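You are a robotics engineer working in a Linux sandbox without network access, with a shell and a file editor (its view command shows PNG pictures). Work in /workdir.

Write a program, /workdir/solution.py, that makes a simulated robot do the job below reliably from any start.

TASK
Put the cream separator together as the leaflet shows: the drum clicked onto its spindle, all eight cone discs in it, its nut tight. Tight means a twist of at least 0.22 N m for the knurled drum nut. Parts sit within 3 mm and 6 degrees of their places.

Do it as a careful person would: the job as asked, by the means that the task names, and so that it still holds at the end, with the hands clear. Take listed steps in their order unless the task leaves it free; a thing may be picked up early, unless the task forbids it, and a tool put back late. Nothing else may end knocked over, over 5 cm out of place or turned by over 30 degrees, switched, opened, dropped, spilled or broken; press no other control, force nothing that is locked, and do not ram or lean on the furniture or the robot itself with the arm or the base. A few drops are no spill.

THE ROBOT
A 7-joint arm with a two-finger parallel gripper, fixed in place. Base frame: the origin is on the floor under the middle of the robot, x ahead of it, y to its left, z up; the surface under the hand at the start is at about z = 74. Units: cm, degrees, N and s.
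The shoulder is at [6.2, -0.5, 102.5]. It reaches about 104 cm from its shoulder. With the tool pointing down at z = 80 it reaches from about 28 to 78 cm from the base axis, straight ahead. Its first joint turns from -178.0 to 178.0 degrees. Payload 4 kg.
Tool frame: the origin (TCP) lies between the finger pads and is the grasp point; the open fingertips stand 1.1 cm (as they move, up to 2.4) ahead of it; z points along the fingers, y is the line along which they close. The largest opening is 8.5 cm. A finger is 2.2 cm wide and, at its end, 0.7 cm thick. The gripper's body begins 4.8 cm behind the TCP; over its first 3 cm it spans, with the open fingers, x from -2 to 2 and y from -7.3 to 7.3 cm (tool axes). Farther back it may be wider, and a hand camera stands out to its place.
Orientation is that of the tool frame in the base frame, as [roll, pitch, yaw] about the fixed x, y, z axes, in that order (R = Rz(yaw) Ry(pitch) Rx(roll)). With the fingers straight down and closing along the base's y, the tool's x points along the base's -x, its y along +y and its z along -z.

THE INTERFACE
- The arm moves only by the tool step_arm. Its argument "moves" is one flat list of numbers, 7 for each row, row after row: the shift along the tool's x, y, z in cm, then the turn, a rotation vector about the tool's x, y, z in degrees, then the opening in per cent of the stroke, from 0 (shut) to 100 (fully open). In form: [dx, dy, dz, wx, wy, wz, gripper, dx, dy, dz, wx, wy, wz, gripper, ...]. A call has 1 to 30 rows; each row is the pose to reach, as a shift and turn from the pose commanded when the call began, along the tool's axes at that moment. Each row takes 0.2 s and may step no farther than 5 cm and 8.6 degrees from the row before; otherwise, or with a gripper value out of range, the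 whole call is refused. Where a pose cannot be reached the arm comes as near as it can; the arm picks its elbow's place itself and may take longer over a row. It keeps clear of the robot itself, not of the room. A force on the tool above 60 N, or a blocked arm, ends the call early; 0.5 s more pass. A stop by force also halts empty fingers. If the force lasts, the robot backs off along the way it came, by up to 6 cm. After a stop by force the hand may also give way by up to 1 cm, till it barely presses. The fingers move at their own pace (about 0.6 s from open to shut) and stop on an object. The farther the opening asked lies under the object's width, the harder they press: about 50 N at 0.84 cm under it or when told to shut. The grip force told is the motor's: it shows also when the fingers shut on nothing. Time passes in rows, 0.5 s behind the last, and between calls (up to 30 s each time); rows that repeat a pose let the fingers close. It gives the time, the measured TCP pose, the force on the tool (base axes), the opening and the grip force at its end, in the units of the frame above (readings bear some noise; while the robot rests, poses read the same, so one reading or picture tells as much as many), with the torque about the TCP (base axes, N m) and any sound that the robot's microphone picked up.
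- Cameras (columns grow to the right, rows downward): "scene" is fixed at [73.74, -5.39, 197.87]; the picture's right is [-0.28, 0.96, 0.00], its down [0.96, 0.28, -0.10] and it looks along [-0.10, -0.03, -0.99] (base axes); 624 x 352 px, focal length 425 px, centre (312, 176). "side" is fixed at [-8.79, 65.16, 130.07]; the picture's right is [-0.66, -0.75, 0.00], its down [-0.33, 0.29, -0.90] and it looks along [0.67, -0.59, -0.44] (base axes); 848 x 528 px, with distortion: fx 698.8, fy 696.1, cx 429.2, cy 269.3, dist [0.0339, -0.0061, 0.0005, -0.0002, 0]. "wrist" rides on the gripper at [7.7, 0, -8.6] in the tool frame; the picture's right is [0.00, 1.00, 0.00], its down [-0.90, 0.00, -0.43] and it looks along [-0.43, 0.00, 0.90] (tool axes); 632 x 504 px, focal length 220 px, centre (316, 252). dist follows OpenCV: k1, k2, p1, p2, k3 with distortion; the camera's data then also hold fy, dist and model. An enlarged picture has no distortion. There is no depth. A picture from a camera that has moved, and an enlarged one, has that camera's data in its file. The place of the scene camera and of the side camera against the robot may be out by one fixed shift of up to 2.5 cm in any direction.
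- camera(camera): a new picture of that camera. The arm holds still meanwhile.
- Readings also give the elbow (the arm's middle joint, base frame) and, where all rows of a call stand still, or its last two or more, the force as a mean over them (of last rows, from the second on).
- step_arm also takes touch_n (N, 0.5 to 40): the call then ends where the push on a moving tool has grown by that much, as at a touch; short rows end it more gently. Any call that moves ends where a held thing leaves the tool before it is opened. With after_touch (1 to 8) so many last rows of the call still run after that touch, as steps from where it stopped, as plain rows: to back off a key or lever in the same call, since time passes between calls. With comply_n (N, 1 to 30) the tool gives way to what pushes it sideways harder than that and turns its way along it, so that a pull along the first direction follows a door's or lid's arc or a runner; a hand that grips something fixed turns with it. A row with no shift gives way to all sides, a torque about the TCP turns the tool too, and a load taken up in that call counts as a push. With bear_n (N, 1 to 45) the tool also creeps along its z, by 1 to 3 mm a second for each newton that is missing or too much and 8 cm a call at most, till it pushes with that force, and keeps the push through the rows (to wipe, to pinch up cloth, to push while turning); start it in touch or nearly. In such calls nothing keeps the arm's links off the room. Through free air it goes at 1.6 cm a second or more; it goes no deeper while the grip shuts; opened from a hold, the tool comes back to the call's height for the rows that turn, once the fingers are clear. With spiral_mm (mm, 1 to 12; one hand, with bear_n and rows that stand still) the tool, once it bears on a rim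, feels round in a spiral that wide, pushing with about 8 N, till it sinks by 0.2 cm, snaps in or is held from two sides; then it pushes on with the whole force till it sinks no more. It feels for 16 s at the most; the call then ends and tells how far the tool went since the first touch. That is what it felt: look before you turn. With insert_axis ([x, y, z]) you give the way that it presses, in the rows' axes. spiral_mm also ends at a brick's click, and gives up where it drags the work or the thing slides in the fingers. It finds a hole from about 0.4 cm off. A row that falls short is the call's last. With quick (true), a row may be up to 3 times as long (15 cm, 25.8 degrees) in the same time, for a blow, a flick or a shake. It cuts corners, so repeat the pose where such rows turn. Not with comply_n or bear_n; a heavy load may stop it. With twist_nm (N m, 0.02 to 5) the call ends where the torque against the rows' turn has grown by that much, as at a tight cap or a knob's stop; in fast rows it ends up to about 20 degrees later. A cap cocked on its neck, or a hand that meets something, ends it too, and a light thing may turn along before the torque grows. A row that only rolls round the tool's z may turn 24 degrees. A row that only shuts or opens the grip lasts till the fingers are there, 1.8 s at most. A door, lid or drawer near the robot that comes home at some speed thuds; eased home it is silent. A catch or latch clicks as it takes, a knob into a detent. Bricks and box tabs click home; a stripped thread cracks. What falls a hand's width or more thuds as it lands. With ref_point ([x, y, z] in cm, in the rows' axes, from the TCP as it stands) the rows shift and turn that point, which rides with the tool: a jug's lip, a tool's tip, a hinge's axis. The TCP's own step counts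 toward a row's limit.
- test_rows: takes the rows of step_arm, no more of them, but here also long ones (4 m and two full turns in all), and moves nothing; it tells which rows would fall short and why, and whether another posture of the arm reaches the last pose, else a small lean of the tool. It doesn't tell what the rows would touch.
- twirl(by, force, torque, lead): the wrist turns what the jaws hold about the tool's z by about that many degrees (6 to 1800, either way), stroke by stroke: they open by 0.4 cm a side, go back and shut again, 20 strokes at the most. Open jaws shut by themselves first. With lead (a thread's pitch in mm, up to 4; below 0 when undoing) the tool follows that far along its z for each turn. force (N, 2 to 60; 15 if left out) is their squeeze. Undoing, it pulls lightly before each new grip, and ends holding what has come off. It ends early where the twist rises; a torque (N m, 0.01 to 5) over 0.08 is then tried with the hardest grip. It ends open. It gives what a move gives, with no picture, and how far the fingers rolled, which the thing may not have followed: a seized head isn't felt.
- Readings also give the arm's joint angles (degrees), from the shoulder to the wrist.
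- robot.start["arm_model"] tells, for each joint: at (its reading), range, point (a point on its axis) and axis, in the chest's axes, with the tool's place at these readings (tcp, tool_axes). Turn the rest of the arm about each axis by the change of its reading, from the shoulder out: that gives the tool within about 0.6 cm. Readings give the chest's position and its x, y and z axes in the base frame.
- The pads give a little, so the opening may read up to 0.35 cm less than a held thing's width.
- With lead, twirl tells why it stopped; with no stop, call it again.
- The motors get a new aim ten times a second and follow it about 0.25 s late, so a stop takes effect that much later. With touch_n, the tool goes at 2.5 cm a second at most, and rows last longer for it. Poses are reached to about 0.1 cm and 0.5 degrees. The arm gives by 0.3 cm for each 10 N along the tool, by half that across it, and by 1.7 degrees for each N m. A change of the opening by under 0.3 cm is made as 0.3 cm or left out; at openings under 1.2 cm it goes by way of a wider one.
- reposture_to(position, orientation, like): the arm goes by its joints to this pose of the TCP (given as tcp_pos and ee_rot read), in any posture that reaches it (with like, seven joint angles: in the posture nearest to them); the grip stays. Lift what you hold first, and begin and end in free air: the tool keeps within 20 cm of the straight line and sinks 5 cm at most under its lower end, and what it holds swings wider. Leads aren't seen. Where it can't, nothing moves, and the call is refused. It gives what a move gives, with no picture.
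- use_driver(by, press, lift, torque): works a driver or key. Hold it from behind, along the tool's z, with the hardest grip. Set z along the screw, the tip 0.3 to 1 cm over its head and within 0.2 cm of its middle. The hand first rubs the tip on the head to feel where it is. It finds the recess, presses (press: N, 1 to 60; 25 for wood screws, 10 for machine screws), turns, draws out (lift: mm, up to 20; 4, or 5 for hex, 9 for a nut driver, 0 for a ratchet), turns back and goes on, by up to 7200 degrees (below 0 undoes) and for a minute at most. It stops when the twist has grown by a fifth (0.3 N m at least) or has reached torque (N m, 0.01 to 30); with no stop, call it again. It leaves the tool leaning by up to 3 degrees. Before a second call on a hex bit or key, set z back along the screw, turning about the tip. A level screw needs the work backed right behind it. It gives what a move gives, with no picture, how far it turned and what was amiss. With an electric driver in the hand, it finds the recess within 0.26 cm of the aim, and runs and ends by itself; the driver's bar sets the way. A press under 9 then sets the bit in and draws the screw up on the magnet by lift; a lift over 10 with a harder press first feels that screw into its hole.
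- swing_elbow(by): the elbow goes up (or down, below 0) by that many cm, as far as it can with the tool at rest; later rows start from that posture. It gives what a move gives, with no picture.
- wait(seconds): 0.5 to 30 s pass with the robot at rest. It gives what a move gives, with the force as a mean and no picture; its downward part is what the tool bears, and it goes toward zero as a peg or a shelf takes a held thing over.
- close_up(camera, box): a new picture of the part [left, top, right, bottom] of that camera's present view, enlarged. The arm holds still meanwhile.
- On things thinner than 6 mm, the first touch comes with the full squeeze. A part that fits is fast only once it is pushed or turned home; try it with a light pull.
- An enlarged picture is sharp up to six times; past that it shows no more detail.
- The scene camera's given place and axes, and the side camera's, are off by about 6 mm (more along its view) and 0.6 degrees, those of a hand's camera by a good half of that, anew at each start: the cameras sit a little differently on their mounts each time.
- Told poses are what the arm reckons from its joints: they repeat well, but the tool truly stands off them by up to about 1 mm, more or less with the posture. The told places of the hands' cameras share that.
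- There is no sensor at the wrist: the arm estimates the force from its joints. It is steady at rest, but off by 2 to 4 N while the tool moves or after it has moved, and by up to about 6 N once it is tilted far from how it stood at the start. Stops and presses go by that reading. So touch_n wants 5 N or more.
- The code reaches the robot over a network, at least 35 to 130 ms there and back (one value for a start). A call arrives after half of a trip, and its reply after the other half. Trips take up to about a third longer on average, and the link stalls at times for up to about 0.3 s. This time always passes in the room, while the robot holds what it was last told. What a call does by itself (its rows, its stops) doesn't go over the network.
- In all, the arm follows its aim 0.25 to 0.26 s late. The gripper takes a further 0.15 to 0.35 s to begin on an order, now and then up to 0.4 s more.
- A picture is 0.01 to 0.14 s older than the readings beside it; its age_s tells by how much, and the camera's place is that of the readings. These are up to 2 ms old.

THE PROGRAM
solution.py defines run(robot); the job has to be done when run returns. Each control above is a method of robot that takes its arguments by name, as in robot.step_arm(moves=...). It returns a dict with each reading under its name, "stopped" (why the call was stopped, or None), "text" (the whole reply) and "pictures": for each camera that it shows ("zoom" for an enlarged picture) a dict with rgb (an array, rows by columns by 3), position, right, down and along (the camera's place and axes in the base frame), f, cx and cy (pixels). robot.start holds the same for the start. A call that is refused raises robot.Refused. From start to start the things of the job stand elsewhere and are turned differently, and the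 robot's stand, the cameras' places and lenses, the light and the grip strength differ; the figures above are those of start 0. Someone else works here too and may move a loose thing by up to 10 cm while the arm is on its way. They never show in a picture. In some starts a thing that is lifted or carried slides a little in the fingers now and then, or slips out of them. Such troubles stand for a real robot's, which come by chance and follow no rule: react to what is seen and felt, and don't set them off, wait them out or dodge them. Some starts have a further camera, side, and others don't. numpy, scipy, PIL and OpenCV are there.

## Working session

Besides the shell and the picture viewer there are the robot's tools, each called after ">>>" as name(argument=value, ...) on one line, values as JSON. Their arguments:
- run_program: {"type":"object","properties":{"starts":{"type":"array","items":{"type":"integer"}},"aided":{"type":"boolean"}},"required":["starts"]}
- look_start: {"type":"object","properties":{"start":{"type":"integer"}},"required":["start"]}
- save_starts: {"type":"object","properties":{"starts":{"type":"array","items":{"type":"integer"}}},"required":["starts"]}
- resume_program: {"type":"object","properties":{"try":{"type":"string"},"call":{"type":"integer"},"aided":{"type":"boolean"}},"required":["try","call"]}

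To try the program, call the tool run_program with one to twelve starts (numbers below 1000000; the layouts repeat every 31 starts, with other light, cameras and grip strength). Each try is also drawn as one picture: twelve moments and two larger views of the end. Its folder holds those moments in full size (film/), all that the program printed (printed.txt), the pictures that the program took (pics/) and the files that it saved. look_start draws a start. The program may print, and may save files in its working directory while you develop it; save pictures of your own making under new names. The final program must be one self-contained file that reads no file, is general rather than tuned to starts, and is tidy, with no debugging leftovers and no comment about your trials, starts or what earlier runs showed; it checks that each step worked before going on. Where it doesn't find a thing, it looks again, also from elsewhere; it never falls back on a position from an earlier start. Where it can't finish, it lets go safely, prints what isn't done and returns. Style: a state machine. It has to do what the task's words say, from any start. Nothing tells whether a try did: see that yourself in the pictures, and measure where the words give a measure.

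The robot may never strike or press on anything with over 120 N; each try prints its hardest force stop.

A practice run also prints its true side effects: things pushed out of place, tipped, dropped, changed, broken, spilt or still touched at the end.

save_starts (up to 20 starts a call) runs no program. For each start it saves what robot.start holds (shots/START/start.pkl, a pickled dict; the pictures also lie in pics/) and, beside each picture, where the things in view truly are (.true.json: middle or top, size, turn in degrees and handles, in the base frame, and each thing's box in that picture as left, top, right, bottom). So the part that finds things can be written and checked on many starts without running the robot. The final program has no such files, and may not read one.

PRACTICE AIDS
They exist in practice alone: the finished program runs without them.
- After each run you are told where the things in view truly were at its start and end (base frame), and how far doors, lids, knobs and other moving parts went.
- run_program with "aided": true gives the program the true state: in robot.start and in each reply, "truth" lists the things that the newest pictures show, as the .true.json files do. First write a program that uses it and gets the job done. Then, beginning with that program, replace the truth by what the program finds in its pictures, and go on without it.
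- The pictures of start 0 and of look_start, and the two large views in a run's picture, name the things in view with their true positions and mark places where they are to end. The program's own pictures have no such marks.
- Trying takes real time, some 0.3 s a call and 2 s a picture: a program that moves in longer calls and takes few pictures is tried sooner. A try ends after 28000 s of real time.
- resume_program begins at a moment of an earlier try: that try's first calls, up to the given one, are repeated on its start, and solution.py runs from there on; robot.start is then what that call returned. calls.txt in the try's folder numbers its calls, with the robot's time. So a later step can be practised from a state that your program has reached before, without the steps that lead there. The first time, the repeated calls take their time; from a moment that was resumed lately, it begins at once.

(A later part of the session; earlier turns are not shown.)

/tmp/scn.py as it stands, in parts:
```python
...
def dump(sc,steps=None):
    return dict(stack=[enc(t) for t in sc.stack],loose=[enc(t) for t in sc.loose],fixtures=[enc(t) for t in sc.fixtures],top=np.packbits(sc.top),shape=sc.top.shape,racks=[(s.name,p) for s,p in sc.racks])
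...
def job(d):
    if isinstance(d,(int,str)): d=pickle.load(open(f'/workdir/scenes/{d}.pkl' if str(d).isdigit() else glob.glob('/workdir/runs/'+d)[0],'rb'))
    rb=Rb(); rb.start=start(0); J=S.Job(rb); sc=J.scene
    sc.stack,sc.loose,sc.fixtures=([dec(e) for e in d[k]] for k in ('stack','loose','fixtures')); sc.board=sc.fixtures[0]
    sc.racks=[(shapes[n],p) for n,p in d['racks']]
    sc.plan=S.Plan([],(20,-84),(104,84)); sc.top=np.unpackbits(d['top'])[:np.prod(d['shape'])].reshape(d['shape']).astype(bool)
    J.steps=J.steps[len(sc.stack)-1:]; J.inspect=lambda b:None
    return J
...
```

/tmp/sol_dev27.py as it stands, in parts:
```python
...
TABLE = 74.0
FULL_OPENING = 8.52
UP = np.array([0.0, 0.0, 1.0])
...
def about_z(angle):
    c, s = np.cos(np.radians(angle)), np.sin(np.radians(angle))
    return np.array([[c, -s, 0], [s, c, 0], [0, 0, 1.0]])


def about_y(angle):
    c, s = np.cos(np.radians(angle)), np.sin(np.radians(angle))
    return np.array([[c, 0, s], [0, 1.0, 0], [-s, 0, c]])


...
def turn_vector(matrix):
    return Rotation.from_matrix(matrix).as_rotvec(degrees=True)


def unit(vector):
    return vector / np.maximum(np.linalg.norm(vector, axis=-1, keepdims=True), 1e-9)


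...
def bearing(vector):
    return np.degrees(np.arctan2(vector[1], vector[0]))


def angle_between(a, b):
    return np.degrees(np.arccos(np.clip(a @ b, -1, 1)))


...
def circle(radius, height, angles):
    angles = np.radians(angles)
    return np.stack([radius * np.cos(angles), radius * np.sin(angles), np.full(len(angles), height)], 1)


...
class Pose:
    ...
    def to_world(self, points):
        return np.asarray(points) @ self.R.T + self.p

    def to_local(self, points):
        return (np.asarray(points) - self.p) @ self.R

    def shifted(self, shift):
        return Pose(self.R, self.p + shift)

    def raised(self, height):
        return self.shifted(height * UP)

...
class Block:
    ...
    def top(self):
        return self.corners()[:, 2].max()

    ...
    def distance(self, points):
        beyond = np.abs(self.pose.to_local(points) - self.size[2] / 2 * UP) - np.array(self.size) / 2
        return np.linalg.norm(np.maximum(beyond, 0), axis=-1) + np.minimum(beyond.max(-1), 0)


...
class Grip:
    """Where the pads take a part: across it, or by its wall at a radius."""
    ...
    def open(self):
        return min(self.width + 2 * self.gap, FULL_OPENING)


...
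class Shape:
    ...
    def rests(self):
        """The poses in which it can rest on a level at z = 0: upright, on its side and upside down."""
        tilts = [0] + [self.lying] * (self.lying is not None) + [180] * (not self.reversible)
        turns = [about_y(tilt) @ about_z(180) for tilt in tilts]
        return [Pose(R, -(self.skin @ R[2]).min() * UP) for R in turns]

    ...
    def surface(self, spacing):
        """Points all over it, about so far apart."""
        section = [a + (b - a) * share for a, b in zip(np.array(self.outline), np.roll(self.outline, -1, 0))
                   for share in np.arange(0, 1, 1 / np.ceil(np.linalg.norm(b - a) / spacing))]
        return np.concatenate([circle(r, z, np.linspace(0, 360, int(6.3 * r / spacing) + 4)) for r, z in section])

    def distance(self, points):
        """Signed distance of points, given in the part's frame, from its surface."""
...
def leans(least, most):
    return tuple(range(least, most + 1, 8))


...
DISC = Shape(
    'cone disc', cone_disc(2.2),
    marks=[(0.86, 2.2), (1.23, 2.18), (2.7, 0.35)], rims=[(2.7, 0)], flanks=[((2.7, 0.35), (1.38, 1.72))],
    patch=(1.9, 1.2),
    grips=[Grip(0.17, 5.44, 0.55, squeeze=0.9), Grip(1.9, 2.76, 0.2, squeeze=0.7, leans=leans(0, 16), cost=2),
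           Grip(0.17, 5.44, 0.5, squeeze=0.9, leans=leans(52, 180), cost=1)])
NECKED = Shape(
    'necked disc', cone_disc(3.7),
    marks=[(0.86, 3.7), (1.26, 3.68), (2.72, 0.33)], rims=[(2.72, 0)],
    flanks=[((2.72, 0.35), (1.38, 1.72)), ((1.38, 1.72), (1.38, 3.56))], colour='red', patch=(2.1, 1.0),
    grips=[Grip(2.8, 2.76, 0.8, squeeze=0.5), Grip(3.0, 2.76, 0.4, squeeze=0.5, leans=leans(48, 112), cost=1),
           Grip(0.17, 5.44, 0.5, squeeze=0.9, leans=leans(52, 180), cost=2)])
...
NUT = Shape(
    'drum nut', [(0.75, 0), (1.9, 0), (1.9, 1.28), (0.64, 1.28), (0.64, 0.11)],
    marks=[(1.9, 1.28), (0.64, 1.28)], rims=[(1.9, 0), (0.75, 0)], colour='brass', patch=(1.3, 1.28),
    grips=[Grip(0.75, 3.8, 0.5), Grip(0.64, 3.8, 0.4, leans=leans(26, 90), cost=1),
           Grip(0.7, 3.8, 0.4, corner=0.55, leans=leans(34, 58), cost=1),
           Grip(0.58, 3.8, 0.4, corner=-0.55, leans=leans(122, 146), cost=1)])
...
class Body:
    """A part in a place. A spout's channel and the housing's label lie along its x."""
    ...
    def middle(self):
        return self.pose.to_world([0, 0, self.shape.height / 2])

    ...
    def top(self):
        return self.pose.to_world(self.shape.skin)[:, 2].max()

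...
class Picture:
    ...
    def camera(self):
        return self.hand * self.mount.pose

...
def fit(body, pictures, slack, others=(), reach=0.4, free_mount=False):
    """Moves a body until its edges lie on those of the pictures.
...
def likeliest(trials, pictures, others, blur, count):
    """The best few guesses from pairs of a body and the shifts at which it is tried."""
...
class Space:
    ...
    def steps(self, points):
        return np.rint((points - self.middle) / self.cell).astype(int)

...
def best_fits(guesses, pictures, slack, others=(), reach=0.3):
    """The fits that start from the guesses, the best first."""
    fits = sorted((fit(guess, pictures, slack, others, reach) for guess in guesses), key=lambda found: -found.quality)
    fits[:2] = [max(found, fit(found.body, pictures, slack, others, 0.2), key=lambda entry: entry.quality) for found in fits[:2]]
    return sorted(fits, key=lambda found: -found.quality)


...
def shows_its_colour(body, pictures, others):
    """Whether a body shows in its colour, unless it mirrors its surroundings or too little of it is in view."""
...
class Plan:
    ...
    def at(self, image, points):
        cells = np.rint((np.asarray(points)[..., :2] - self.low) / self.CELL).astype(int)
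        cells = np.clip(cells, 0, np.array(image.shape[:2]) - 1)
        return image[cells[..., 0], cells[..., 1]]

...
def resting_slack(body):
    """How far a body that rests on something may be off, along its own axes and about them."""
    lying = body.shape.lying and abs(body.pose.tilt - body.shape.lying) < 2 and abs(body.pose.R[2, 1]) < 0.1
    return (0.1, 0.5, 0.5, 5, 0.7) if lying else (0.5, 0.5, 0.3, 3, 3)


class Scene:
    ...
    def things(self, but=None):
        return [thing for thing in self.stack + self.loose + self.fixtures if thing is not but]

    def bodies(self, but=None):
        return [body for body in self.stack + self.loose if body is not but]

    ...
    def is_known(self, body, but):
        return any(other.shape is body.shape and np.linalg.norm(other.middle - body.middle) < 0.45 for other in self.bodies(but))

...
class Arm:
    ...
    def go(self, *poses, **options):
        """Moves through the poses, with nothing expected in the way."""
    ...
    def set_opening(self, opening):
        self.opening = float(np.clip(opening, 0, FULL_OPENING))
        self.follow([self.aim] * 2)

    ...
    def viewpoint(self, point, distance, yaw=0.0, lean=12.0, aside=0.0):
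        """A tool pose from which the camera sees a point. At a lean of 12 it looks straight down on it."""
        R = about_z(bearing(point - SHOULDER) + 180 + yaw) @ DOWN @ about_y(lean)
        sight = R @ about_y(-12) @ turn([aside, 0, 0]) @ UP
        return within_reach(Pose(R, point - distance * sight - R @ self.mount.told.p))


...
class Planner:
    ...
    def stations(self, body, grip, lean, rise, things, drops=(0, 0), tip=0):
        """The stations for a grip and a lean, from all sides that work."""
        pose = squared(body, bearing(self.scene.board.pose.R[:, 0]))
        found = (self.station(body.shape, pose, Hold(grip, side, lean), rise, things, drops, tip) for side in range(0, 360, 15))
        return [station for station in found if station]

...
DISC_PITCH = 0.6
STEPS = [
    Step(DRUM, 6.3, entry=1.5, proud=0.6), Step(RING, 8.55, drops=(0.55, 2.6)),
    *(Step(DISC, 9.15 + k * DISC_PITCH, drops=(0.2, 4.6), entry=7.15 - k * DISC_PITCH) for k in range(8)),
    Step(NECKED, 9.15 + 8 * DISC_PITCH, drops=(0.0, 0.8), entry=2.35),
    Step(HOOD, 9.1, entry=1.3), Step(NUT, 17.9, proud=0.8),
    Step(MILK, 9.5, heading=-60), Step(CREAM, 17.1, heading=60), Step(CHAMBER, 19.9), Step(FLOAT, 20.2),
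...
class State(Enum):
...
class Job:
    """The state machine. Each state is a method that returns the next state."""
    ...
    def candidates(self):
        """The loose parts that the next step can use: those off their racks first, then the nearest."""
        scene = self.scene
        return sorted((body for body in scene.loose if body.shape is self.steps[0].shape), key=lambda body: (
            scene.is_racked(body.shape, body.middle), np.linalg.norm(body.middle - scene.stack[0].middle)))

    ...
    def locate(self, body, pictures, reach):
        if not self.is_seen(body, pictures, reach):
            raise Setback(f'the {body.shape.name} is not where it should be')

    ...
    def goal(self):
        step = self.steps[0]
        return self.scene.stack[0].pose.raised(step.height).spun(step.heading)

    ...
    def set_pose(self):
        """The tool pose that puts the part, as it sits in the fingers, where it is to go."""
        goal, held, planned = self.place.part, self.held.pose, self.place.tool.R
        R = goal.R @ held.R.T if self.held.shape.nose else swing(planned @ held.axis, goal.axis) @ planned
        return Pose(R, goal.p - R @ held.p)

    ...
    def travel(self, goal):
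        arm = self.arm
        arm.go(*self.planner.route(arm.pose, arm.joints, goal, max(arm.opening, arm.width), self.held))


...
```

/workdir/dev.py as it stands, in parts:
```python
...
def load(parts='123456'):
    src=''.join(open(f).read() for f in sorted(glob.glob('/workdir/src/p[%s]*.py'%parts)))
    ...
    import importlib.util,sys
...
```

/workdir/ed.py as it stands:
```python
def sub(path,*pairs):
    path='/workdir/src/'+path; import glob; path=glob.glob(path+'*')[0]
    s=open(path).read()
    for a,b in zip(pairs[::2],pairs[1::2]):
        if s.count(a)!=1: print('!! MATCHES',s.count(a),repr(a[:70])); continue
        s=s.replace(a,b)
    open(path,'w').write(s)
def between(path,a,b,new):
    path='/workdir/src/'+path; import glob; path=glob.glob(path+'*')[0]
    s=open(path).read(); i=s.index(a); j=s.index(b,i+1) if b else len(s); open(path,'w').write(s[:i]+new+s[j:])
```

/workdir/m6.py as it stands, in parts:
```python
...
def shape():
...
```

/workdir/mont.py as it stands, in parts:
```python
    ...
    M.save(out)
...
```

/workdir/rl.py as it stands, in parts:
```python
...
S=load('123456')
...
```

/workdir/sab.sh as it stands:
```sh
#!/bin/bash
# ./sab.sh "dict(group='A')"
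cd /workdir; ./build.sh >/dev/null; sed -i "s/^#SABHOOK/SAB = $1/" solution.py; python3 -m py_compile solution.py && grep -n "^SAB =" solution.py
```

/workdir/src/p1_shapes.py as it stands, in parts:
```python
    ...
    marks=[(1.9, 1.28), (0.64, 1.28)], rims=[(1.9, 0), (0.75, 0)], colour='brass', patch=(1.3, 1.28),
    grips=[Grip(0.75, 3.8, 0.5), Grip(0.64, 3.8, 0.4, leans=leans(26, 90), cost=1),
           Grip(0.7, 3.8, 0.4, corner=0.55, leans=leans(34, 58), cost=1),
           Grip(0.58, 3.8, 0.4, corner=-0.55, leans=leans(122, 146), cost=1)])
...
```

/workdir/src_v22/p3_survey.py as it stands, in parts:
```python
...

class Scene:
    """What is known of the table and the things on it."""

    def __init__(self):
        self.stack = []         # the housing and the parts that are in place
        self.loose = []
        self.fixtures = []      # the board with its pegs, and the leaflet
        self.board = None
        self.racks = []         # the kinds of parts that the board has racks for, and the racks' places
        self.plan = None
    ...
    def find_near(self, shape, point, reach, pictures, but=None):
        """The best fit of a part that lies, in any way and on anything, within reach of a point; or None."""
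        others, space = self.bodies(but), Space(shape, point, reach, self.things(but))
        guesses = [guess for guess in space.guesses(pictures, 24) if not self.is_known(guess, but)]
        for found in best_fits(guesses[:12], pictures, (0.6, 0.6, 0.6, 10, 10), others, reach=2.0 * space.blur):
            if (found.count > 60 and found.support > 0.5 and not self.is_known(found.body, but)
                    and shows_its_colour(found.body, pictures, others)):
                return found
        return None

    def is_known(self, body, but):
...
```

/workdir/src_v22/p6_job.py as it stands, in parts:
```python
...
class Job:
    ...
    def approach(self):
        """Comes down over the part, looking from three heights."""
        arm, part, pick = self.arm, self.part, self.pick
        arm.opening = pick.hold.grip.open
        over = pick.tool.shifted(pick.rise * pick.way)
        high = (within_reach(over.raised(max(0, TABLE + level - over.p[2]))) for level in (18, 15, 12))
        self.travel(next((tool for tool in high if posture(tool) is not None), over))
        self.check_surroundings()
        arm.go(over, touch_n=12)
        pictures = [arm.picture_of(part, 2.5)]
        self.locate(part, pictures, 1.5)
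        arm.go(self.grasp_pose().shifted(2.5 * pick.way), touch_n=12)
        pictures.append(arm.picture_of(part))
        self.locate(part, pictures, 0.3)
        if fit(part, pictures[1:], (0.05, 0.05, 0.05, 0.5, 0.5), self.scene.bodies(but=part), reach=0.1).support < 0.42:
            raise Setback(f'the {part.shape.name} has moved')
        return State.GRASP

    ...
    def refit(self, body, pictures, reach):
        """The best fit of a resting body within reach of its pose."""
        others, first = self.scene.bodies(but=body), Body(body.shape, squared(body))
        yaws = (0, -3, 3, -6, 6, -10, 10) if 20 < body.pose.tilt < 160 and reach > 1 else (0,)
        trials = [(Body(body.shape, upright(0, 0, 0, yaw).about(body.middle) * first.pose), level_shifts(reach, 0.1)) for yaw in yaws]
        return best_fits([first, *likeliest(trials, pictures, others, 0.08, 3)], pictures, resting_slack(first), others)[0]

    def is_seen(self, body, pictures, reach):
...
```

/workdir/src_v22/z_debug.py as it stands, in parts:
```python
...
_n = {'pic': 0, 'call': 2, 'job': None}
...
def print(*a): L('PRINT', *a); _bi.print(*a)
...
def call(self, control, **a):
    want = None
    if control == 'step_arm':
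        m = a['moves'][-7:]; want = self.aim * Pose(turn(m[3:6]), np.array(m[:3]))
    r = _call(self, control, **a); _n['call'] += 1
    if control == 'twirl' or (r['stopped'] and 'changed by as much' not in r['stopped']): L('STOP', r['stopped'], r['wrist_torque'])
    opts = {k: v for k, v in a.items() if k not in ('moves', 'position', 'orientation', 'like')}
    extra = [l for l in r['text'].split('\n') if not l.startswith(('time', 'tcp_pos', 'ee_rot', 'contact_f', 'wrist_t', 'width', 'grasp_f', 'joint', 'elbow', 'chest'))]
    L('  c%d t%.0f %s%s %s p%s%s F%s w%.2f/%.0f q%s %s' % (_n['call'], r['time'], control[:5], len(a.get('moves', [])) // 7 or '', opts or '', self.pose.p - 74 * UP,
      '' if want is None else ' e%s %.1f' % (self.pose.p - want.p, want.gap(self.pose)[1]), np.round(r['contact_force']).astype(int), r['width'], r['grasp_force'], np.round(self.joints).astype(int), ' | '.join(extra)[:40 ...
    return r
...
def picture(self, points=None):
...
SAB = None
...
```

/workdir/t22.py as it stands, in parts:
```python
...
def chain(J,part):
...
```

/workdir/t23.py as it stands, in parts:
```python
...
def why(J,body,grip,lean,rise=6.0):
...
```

```bash
cd /workdir; cat > e2.py <<'E'
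from ed import *
sub('p6','''        return best_fits([first, *likeliest(trials, pictures, others, 0.08, 3)], pictures, resting_slack(first), others)[0]
''','''        found = best_fits([first, *likeliest(trials, pictures, others, 0.08, 3)], pictures, resting_slack(first), others)[0]
        return right_way_round(found, pictures, others) if body.shape is NUT else found
''','''        self.locate(part, pictures, 1.5)
        arm.go(self.grasp''','''        self.locate(part, pictures, 1.5)
        if angle_between(part.pose.axis, pick.part.axis) > 25:
            return State.PLAN
        arm.go(self.grasp''','''        self.locate(part, pictures, 0.3)
        if fit(part, pictures[1:], (0.05, 0.05, 0.05, 0.5, 0.5), self.scene.bodies(but=part), reach=0.1).support < 0.42:
''','''        self.locate(part, pictures, 0.3)
        last = fit(part, pictures[1:], (0.05, 0.05, 0.05, 0.5, 0.5), self.scene.bodies(but=part), reach=0.1)
        if last.support < 0.42 or angle_between(part.pose.axis, pick.part.axis) > 25:
''')
sub('p3','''class Scene:
''','''def right_way_round(found, pictures, others):
    """A fit of the nut, turned over if the face in view tells so: only in its foot has the bore a chamfer."""
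    pose = found.body.pose
    facing = unit(pictures[-1].camera.p - pose.p) @ pose.axis
    turned = fit(Body(NUT, pose * Pose(about_y(180), NUT.height * UP)), pictures, (0.3, 0.3, 0.3, 3, 3), others, 0.1)
    return turned if abs(facing) > 0.5 and turned.quality - found.quality > -0.05 * np.sign(facing) else found


class Scene:
''')
E
python3 e2.py; cat > t32.py <<'E'
from t22 import *
for name in ('024_start36/scene_c274*','024_start37/scene_c167*'):
    J=job(name); J.steps=S.STEPS[1:]; b=J.candidates()[0]; print(name); chain(J,b)
for name in ('020_start25/scene_c390*','024_start35/scene_c714*'):
  try: J=job(name)
  except Exception as e: print(e); continue
  J.steps=S.STEPS[12:]; b=J.candidates()[0]; b.pose=b.pose*S.Pose(S.about_y(180),1.28*S.UP); print(name,b.pose.p); chain(J,b)
print(S.NUT.lying,S.NUT.toppling,[r.tilt for r in S.NUT.rests()])
E
python3 t32.py
```

```text
024_start36/scene_c274*
   final h0.3 lean 40 side 30 tilt 0>0(0) at [58.37  2.25 82.64] tool 40>40 cost 9.8 8.6 drop 1.4 2s
024_start37/scene_c167*
   final h0.3 lean 40 side 30 tilt 0>0(0) at [53.4   7.14 82.59] tool 40>40 cost 9.8 8.7 drop 1.4 2s
020_start25/scene_c390* [50.25  7.15 75.28]
   prep None 1s
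024_start35/scene_c714* [38.29 13.34 75.28]
   prep h0.6 lean 138 side 300 tilt 180>60(0) at [ 52. -16.  74.] tool 42>78 cost 5.4 24.2 drop 2.4 1s
   final h0.8 lean 0 side 165 tilt 0>0(0) at [48.46  2.21 91.89] tool 0>0 cost 1.2 0.5 drop 0.0 0s
90.0 71.33646595322705 [np.float64(0.0), np.float64(90.00000250447806), np.float64(180.0)]
```

```bash
cd /workdir; cat > t33.py <<'E'
from t23 import *
J=job('020_start25/scene_c390*'); J.steps=S.STEPS[12:]; b=J.candidates()[0]
print([(o.shape.name if isinstance(o,S.Body) else 'block',np.round(o.distance(b.middle[None])[0],1)) for o in J.scene.things(but=b) if o.distance(b.middle[None])[0]<9])
p0=b.pose; chain(J,b); b.pose=p0*S.Pose(S.about_y(180),1.28*S.UP)
for g in S.NUT.grips[3:]:
    for l in g.leans:
        for sg in (1,-1): print(l*sg,len(J.planner.stations(b,g,l*sg,6,J.scene.things(but=b))), why(J,b,g,l*sg)[::4])
E
python3 t33.py; python3 show.py 020_start25 116 117
```

```text
[('housing', np.float64(8.3)), ('block', np.float64(0.8)), ('peg', np.float64(4.4))]
   prep None 1s
122 0 [(0, 'reach'), (60, 'fa11.6', 'hand -4.49 -4.49', 'own -2.14'), (120, 'reach'), (180, 'reach'), (240, 'fa11.6', 'hand -2.14 -2.14', 'own -2.14'), (300, 'fa11.6', 'hand -2.56 -2.56', 'own -2.14')]
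-122 0 [(0, 'reach'), (60, 'fa11.6', 'hand -1.68 -1.68', 'own 0.25'), (120, 'fa11.6', 'hand -1.16 -1.48', 'own 0.25'), (180, 'reach'), (240, 'fa11.6', 'hand -4.49 -4.49', 'own 0.25'), (300, 'reach')]
130 0 [(0, 'reach'), (60, 'fa15.2', 'hand -3.45 -3.45', 'own -0.16'), (120, 'reach'), (180, 'reach'), (240, 'fa15.2', 'hand -1.24 -1.16', 'own -0.16'), (300, 'fa15.2', 'hand -0.96 -0.96', 'own -0.16')]
-130 0 [(0, 'reach'), (60, 'fa15.2', 'hand -1.24 -1.16', 'own 0.28'), (120, 'fa15.2', 'hand -0.76 -0.88', 'own 0.28'), (180, 'reach'), (240, 'fa15.2', 'hand -3.45 -3.45', 'own 0.28'), (300, 'fa15.2', 'hand -0.42 -0.56', 'own 0.28')]
138 0 [(0, 'fa18.5', 'hand -1.29 -1.29', 'own 0.31'), (60, 'fa18.5', 'hand -2.99 -2.99', 'own 0.31'), (120, 'fa18.5', 'hand -0.41 -0.54', 'own 0.31'), (180, 'reach'), (240, 'fa18.5', 'hand -0.96 -0.63', 'own 0.31'), (300, 'fa18.5', 'hand -0.49 -0.62', 'own 0.31')]
-138 0 [(0, 'reach'), (60, 'fa18.5', 'hand -0.96 -0.63', 'own 0.31'), (120, 'fa18.5', 'hand -0.49 -0.62', 'own 0.31'), (180, 'reach'), (240, 'fa18.5', 'hand -2.25 -2.25', 'own 0.31'), (300, 'fa18.5', 'hand -0.41 -0.54', 'own 0.31')]
146 0 [(0, 'fa21.2', 'hand -0.46 -0.60', 'own 0.34'), (60, 'fa21.2', 'hand -2.55 -2.55', 'own 0.34'), (120, 'fa21.2', 'hand -0.41 -0.52', 'own 0.34'), (180, 'reach'), (240, 'fa21.2', 'hand -0.53 -0.60', 'own 0.34'), (300, 'fa21.2', 'hand -0.46 -0.60', 'own 0.34')]
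-146 0 [(0, 'fa21.2', 'hand -0.46 -0.60', 'own 0.34'), (60, 'fa21.2', 'hand -0.53 -0.60', 'own 0.34'), (120, 'fa21.2', 'hand -0.46 -0.60', 'own 0.34'), (180, 'reach'), (240, 'fa21.2', 'hand -1.56 -1.56', 'own 0.34'), (300, 'fa21.2', 'hand -0.41 -0.52', 'own 0.34')]
```

View /workdir/v/a.png

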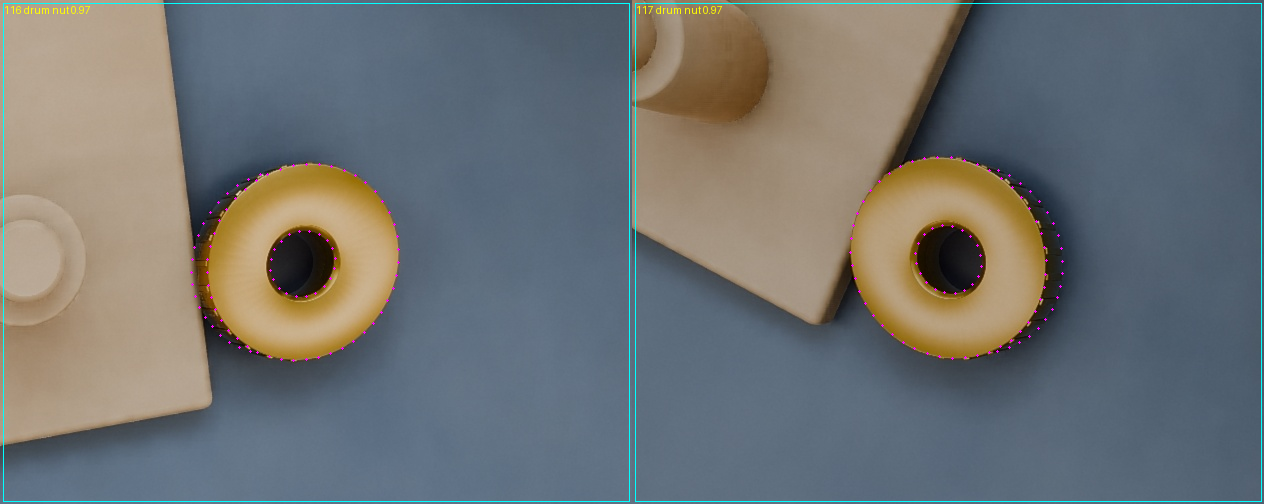

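```bash
cd /workdir; cat > e3.py <<'E'
from ed import *
sub('p1','''    grips=[Grip(0.75, 3.8, 0.5), Grip(0.64, 3.8, 0.4, leans=leans(26, 90), cost=1),
''','''    grips=[Grip(0.75, 3.8, 0.5), Grip(0.53, 3.8, 0.5, leans=(180,)), Grip(0.64, 3.8, 0.4, leans=leans(26, 154), cost=1),
''')
sub('p3','''            if (found.count > 60 and found.support > 0.5 and not self.is_known(found.body, but)
                    and shows_its_colour(found.body, pictures, others)):
                return found
        return None
''','''            if (found.count > 60 and found.support > (0.5 if self.can_rest(found.body, but) else 0.8)
                    and not self.is_known(found.body, but) and shows_its_colour(found.body, pictures, others)):
                return found
        return None

    def can_rest(self, body, but):
        """Whether a body is borne by other things from all sides of its weight, and does not lie inside them."""
        points, things = body.pose.to_world(body.shape.surface(0.4)), self.things(but)
        gaps = np.min([points[:, 2] - TABLE] + [thing.distance(points) for thing in things], axis=0)
        touching, weight = np.float32(points[gaps < 0.35, :2]), body.pose.to_world([0, 0, body.shape.weight_height])
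        return (len(touching) > 0 and cv2.pointPolygonTest(cv2.convexHull(touching), tuple(weight[:2]), True) > -0.4
                and all(other.distance(points).min() > -0.45 for other in self.bodies(but)))
''')
E
python3 e3.py; timeout 500 python3 t26.py 8 1 nut
```

```text
0>F(1s) 0>F(2s) 0>F(4s) 0>F(4s) 0>F(3s) 0>F(1s) 0>F(2s) 0>F(2s) 
== drum nut tilt 90 8 / 8
0>F(1s) 90>0>F(3s) 90>0>F(7s) 0>F(1s) 0>F(1s) 90>0>F(7s) 0>F(1s) 0>F(1s) 
== drum nut tilt 180 8 / 8
```

```bash
cd /workdir; cat cases.py 2>/dev/null; python3 show.py 024_start34 190 191 192 193 194 195 196 197 -raw; cat dev.py | head -60
```

```text
import glob, pickle, json, time
from PIL import Image
from mont import mont
def load(parts='123456'):
    src=''.join(open(f).read() for f in sorted(glob.glob('/workdir/src/p[%s]*.py'%parts)))
    import os; fn='/tmp/sol_dev%d.py'%(os.getpid()%50); open(fn,'w').write(src)
    import importlib.util,sys
    sp=importlib.util.spec_from_file_location('sol_dev',fn); m=importlib.util.module_from_spec(sp); sys.modules['sol_dev']=m; sp.loader.exec_module(m); return m
import numpy as np, cv2
def start(i): return pickle.load(open(f'/workdir/shots/{i%31}/start.pkl','rb'))
def pic(S,path,mount,w=None):
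    p=pickle.load(open(path+'.pkl','rb')); p['rgb']=np.array(Image.open(path+'.png').convert('RGB'))
    return S.Picture(p,mount,p['width'] if w is None else w)
def ovs(S,i):
    m=S.Mount(start(i),start(i)['pictures']['wrist']); d=glob.glob(f'/workdir/runs/00[67]_start{i}')[0]
    return [pic(S,f'{d}/ov{k}',m) for k in range(3)]
def truth(i):
    T={}
    for c in ('scene','side','wrist'):
        for t in json.load(open(f'/workdir/shots/{i%31}/pics/000_{c}.true.json'))['things']: T[(t['name'],tuple(t['centre']))]=t
    return list(T.values())
def overlay(S,p,bodies,others=(),k=1,img=None,col=(255,0,255)):
    if img is None:
        img=cv2.resize(p.rgb,None,fx=k,fy=k,interpolation=cv2.INTER_CUBIC).copy()
        e=cv2.morphologyEx(cv2.resize(p.free,None,fx=k,fy=k),cv2.MORPH_GRADIENT,np.ones((2,2)))>0; img[e]=(0,255,255)
    for b in bodies:
        pts,_=S.visible_edges(p,b,[o for o in others if o is not b])
        for u in p.project(pts): cv2.circle(img,tuple(int(round(x)) for x in (u+.5)*k-.5),1,col,-1)
    return img
```

View /workdir/v/a.png

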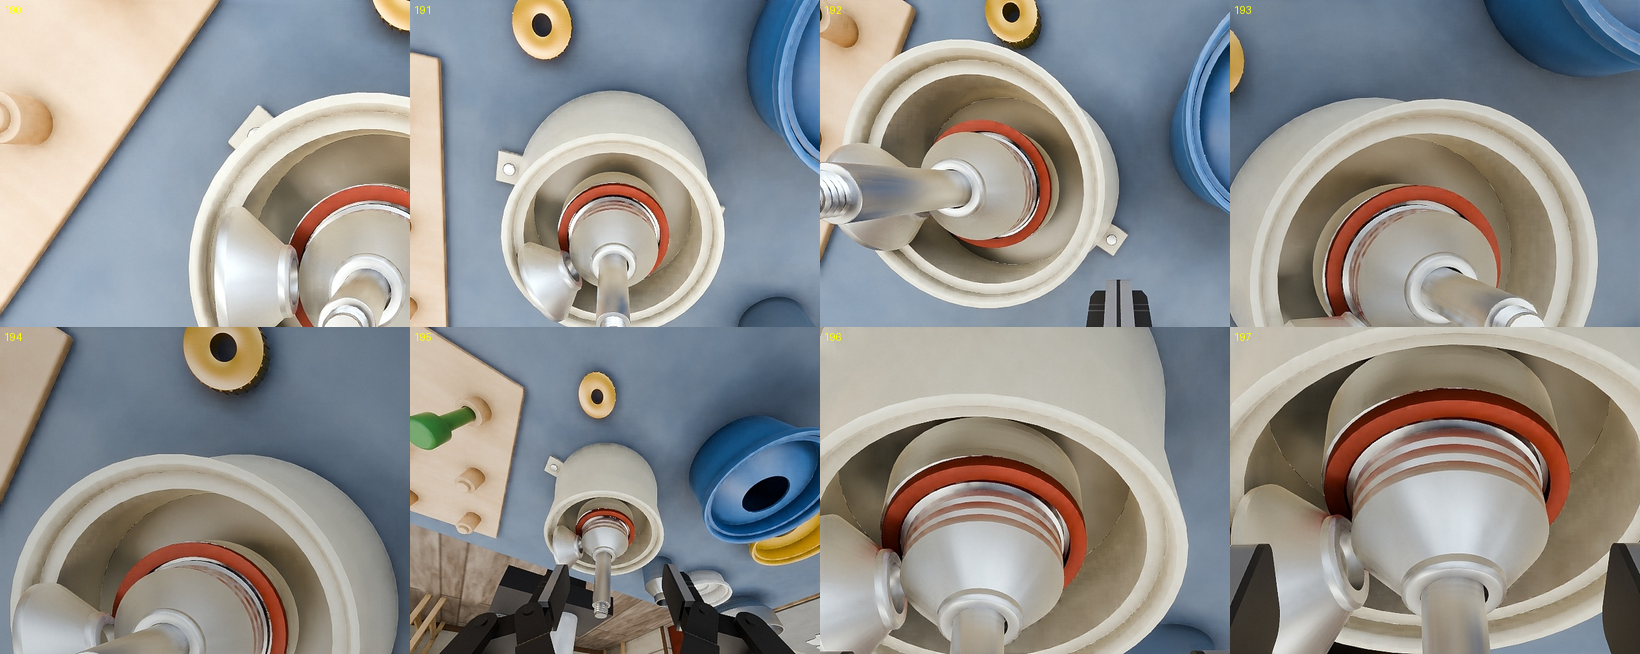

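```bash
cd /workdir; awk '/DROP cone disc/{n++} n==4' runs/024_start34/log.txt | grep -vE "^  c[0-9]+ t" | cut -c1-190 | sed -n 1,50p | grep -v "i\[1[0-9][0-9], 1[0-9][0-9], 1[0-9][0-9], " ; python3 -c "
import json;print(json.load(open('shots/0/pics/000_wrist.true.json'))['things'][:2])"; grep -n truth src/dev*.py | head
```

```text
DROP cone disc at [52.86 13.59 21.62]
PRINT carry: dropped on purpose
RECOVER cone disc (c602)
SURVEY cone disc (c604)
  headed milk spout -20.3 score 0.61
  headed cream spout -23.2 score 0.71
  nothing near [ 59.2  -52.97  74.  ]
  mount [-0.09 -0.1  -0.58] [0.07 0.1  0.15] housing [53.49 12.16 74.07] label -180 [('milk tank', [42.0, -40.0], 0), ('milk spout', [67.0, -0.0], 0), ('cream spout', [65.0, -18.0], 0), ('fl
CHOOSE cone disc (c615)
SEARCH cone disc (c615)
  fit near 11s cone disc i[187, 188] sup 0.51 q0.33 n247 p[52.21 19.86 11.31] rel[-1.28  7.7  11.24] moved[-1.28  7.7   0.29] tilt 119.3
  fit cone disc i[189, 190] sup 0.24 q0.12 n235 p[52.79 21.27 11.39] rel[-0.7   9.11 11.32] moved[0.58 1.41 0.08] tilt 119.7
  nothing near [52.26 18.9  84.77]
  fit cone disc i[189, 190] sup 0.24 q0.12 n235 p[52.79 21.27 11.39] rel[-0.7   9.11 11.32] moved[0.58 1.41 0.08] tilt 119.7
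  fit near 10s cone disc i[191, 192] sup 0.60 q0.30 n244 p[57.27 12.51 12.01] rel[ 3.78  0.35 11.94] moved[ 3.78  0.3  12.01] tilt 103.3
  fit cone disc i[193, 194] sup 0.60 q0.29 n246 p[57.65 13.48 11.9 ] rel[ 4.16  1.32 11.83] moved[ 0.38  0.97 -0.11] tilt 103.3
  fit near 4s cone disc i[193, 194] sup 0.60 q0.28 n189 p[55.72 12.99  8.79] rel[2.23 0.84 8.72] moved[-2.42 -0.14 -2.97] tilt 100.6
  fit cone disc i[193, 194] sup 0.60 q0.29 n246 p[57.65 13.48 11.9 ] rel[ 4.16  1.32 11.83] moved[ 0.38  0.97 -0.11] tilt 103.3
PLAN cone disc (c631)
  plan final=False cone disc side 180 lean 84 r0 h0.2 tilt 103>35 | [55.97 -7.51 75.56] side 270 drop 0.0 rise 4.0 cost 2.4 9.8 cpu 3.2
APPROACH cone disc (c631)
  near milk spout i195 0.70
  near drum nut i195 0.79
  near cone disc i195 0.15
  fit cone disc i[196] sup 0.60 q0.35 n136 p[55.93 13.8  11.79] rel[ 2.44  1.64 11.72] moved[-1.72  0.32 -0.11] tilt 103.1
  fit cone disc i[196, 197] sup 0.63 q0.35 n271 p[55.95 13.81 11.82] rel[ 2.46  1.65 11.75] moved[0.01 0.01 0.04] tilt 103.1
  fit cone disc i[197] sup 0.66 q0.34 n135 p[55.94 13.81 11.83] rel[ 2.45  1.65 11.76] moved[-0.  0.  0.] tilt 103.1
GRASP cone disc (c637)
PRINT grasp: the cone disc is not in the fingers
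RECOVER cone disc (c641)
SURVEY cone disc (c643)
  fit milk tank i[198, 199, 200, 201, 202, 203] sup 0.86 q0.61 n1188 p[ 42.09 -39.92  -0.09] rel[-11.41 -52.08  -0.16] moved[-0.11 -0.12 -0.09] tilt 0.1
  fit milk spout i[198, 199, 200, 201, 202, 203] sup 0.89 q0.64 n1698 p[67.01 -0.26  0.02] rel[ 13.52 -12.42  -0.04] moved[ 0.01 -0.06  0.02] tilt 0.2
  headed milk spout -20.3 score 0.57
  fit cream spout i[198, 199, 200, 201, 202, 203] sup 0.95 q0.71 n1181 p[ 65.32 -18.18  -0.03] rel[ 11.83 -30.34  -0.09] moved[ 0.12  0.02 -0.03] tilt 0.2
  headed cream spout -23.2 score 0.70
  fit float chamber i[198, 199, 200, 201, 202, 203] sup 0.74 q0.49 n1590 p[ 43.91 -20.62  -0.03] rel[ -9.58 -32.78  -0.1 ] moved[-0.09 -0.02 -0.03] tilt 0.1
[{'name': 'rubber ring', 'centre': [62.4, 26.8, 76.0], 'size': [7.2, 7.2, 0.5], 'yaw': -89.0, 'tilt': 0, 'foot_top_z': [75.8, 76.3], 'box': [294, 259, 329, 290]}, {'name': 'cone disc', 'centre': [45.2, 37.0, 77.1], 'size': [5.5, 5.5, 2.2], 'yaw': -89.0, 'tilt': 0, 'foot_top_z': [76.0, 78.2], 'box': [354, 172, 386, 205]}]
```

```bash
cd /workdir; cat >> src/z_debug.py <<'E'

if SAB and SAB.get('bowl'):
    _lodged = []
    def init2(self, robot):
        _init(self, robot); self.keep = int(_rng.integers(0, 5)); self.rest_steps = STEPS[11:]; self.steps = [replace(s) for s in STEPS[:11]]
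    Job.__init__ = init2
    def carry2(self):
        step, sc, arm = self.steps[0], self.scene, self.arm
        n = sum(b.shape is DISC for b in sc.stack)
        if step.shape not in (DISC, NECKED) or (n < self.keep and step.shape is DISC): return _carry(self)
        H = sc.stack[0].pose.p; goal = self.set_pose().raised(self.place.rise)
        b = _rng.uniform(0, 360) if not _lodged else np.mean([bearing(p - H) for p in _lodged[-1:]]) + 180 + _rng.uniform(-30, 30)
        u = about_z(b)[:, 0]; d = _rng.uniform(0, 9)
        try: self.travel(goal.shifted(u * (d + 9)))
        except Setback: self.travel(goal.shifted(u * d))
        way = [goal.shifted(u * x) for x in np.arange(np.linalg.norm((arm.aim.p - goal.p)[:2]), -0.1, -2.5)]
        k = max(1, len(way) - int(d / 2.5)); way += [way[-1]] * 3
        wide = min(FULL_OPENING, self.pick.hold.grip.width + 0.9)
        rows = [[*arm.aim.to_local(p.p), *turn_vector(arm.aim.R.T @ p.R), 100 * (arm.opening if i < k - 2 else wide) / FULL_OPENING] for i, p in enumerate(way)]
        arm.call('step_arm', moves=[float(v) for r in rows for v in r]); at = arm.pose.p - H
        arm.opening = wide; arm.set_opening(wide); self.held = None; arm.set_opening(0)
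        ring = H + circle(8.0, 11, np.arange(0, 360, 20))
        self.travel(arm.viewpoint(H + 10 * UP, 30)); first = arm.picture(ring + 2 * unit(ring - ring.mean(0)))
        T = [t for t in arm.robot.close_up(camera='wrist', box=[0, 0, 632, 504])['truth'] if 'disc' in t['name']]; _n['call'] += 1
        near = [t for t in T if np.linalg.norm(np.array(t['centre'][:2]) - H[:2]) < 8 and t['centre'][2] > 79]
        on = [t for t in near if np.linalg.norm(np.array(t['centre'][:2]) - H[:2]) < 0.4 and t['tilt'] < 10]
        new = [t for t in near if t not in on and all(np.linalg.norm(np.array(t['centre']) - p) > 1.5 for p in _lodged)]
        _bi.print('drop', step.shape.name[:4], 'n', n, 'at r %.1f' % np.hypot(*at[:2]), 'on tube', len(on), [(round(np.linalg.norm(np.array(t['centre'][:2]) - H[:2]), 1), round(t['centre'][2] - H[2], 1), t['tilt']) for t in new])
        while sum(x.shape is DISC for x in sc.stack) < len([t for t in on if t['name'] == 'cone disc']):
            sc.stack.append(Body(DISC, sc.stack[0].pose.raised(9.15 + DISC_PITCH * sum(x.shape is DISC for x in sc.stack))))
        if new:
            _lodged.append(np.array(new[0]['centre'])); ns = [first.n]
            for view in ((-20, 12, -18), (20, 12, 18), (0, -8, 0), (0, 32, 0)):
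                with suppress(Setback):
                    self.travel(arm.viewpoint(H + 10 * UP, 28, *view)); ns.append(arm.picture(ring + 2 * unit(ring - ring.mean(0))).n)
            enc = lambda t: ('block', t.pose.R, t.pose.p, t.size) if isinstance(t, Block) else (t.shape.name, t.pose.R, t.pose.p)
            _pk.dump(dict(pics=ns, new=new[0], near=near, call=_n['call'], stack=[enc(t) for t in sc.stack], loose=[enc(t) for t in sc.loose], fixtures=[enc(t) for t in sc.fixtures], top=np.packbits(sc.top), shape=sc.top.shape, racks=[(s.name, p) for s, p in sc.racks]), open('lodged%d.pkl' % len(_lodged), 'wb'))
        self.steps.pop(0); self.setbacks = 0
        if len(_lodged) >= 2: self.steps = []
        return State.CHOOSE
    Job.carry = carry2
    Job.missing = lambda self, shape: (sum(s.shape is shape for s in self.steps + self.rest_steps) - sum(b.shape is shape for b in self.scene.loose)) if not self.scene.board or len(self.scene.stack) < 2 else 0
    Job.finish = _fin
    def recover2(self): self.steps = []; return State.FINISH
    Job.recover = recover2
E
./sab.sh "dict(group='A', bowl=True)"
```

```text
2169:SAB = None
2170:SAB = dict(group='A', bowl=True)
```

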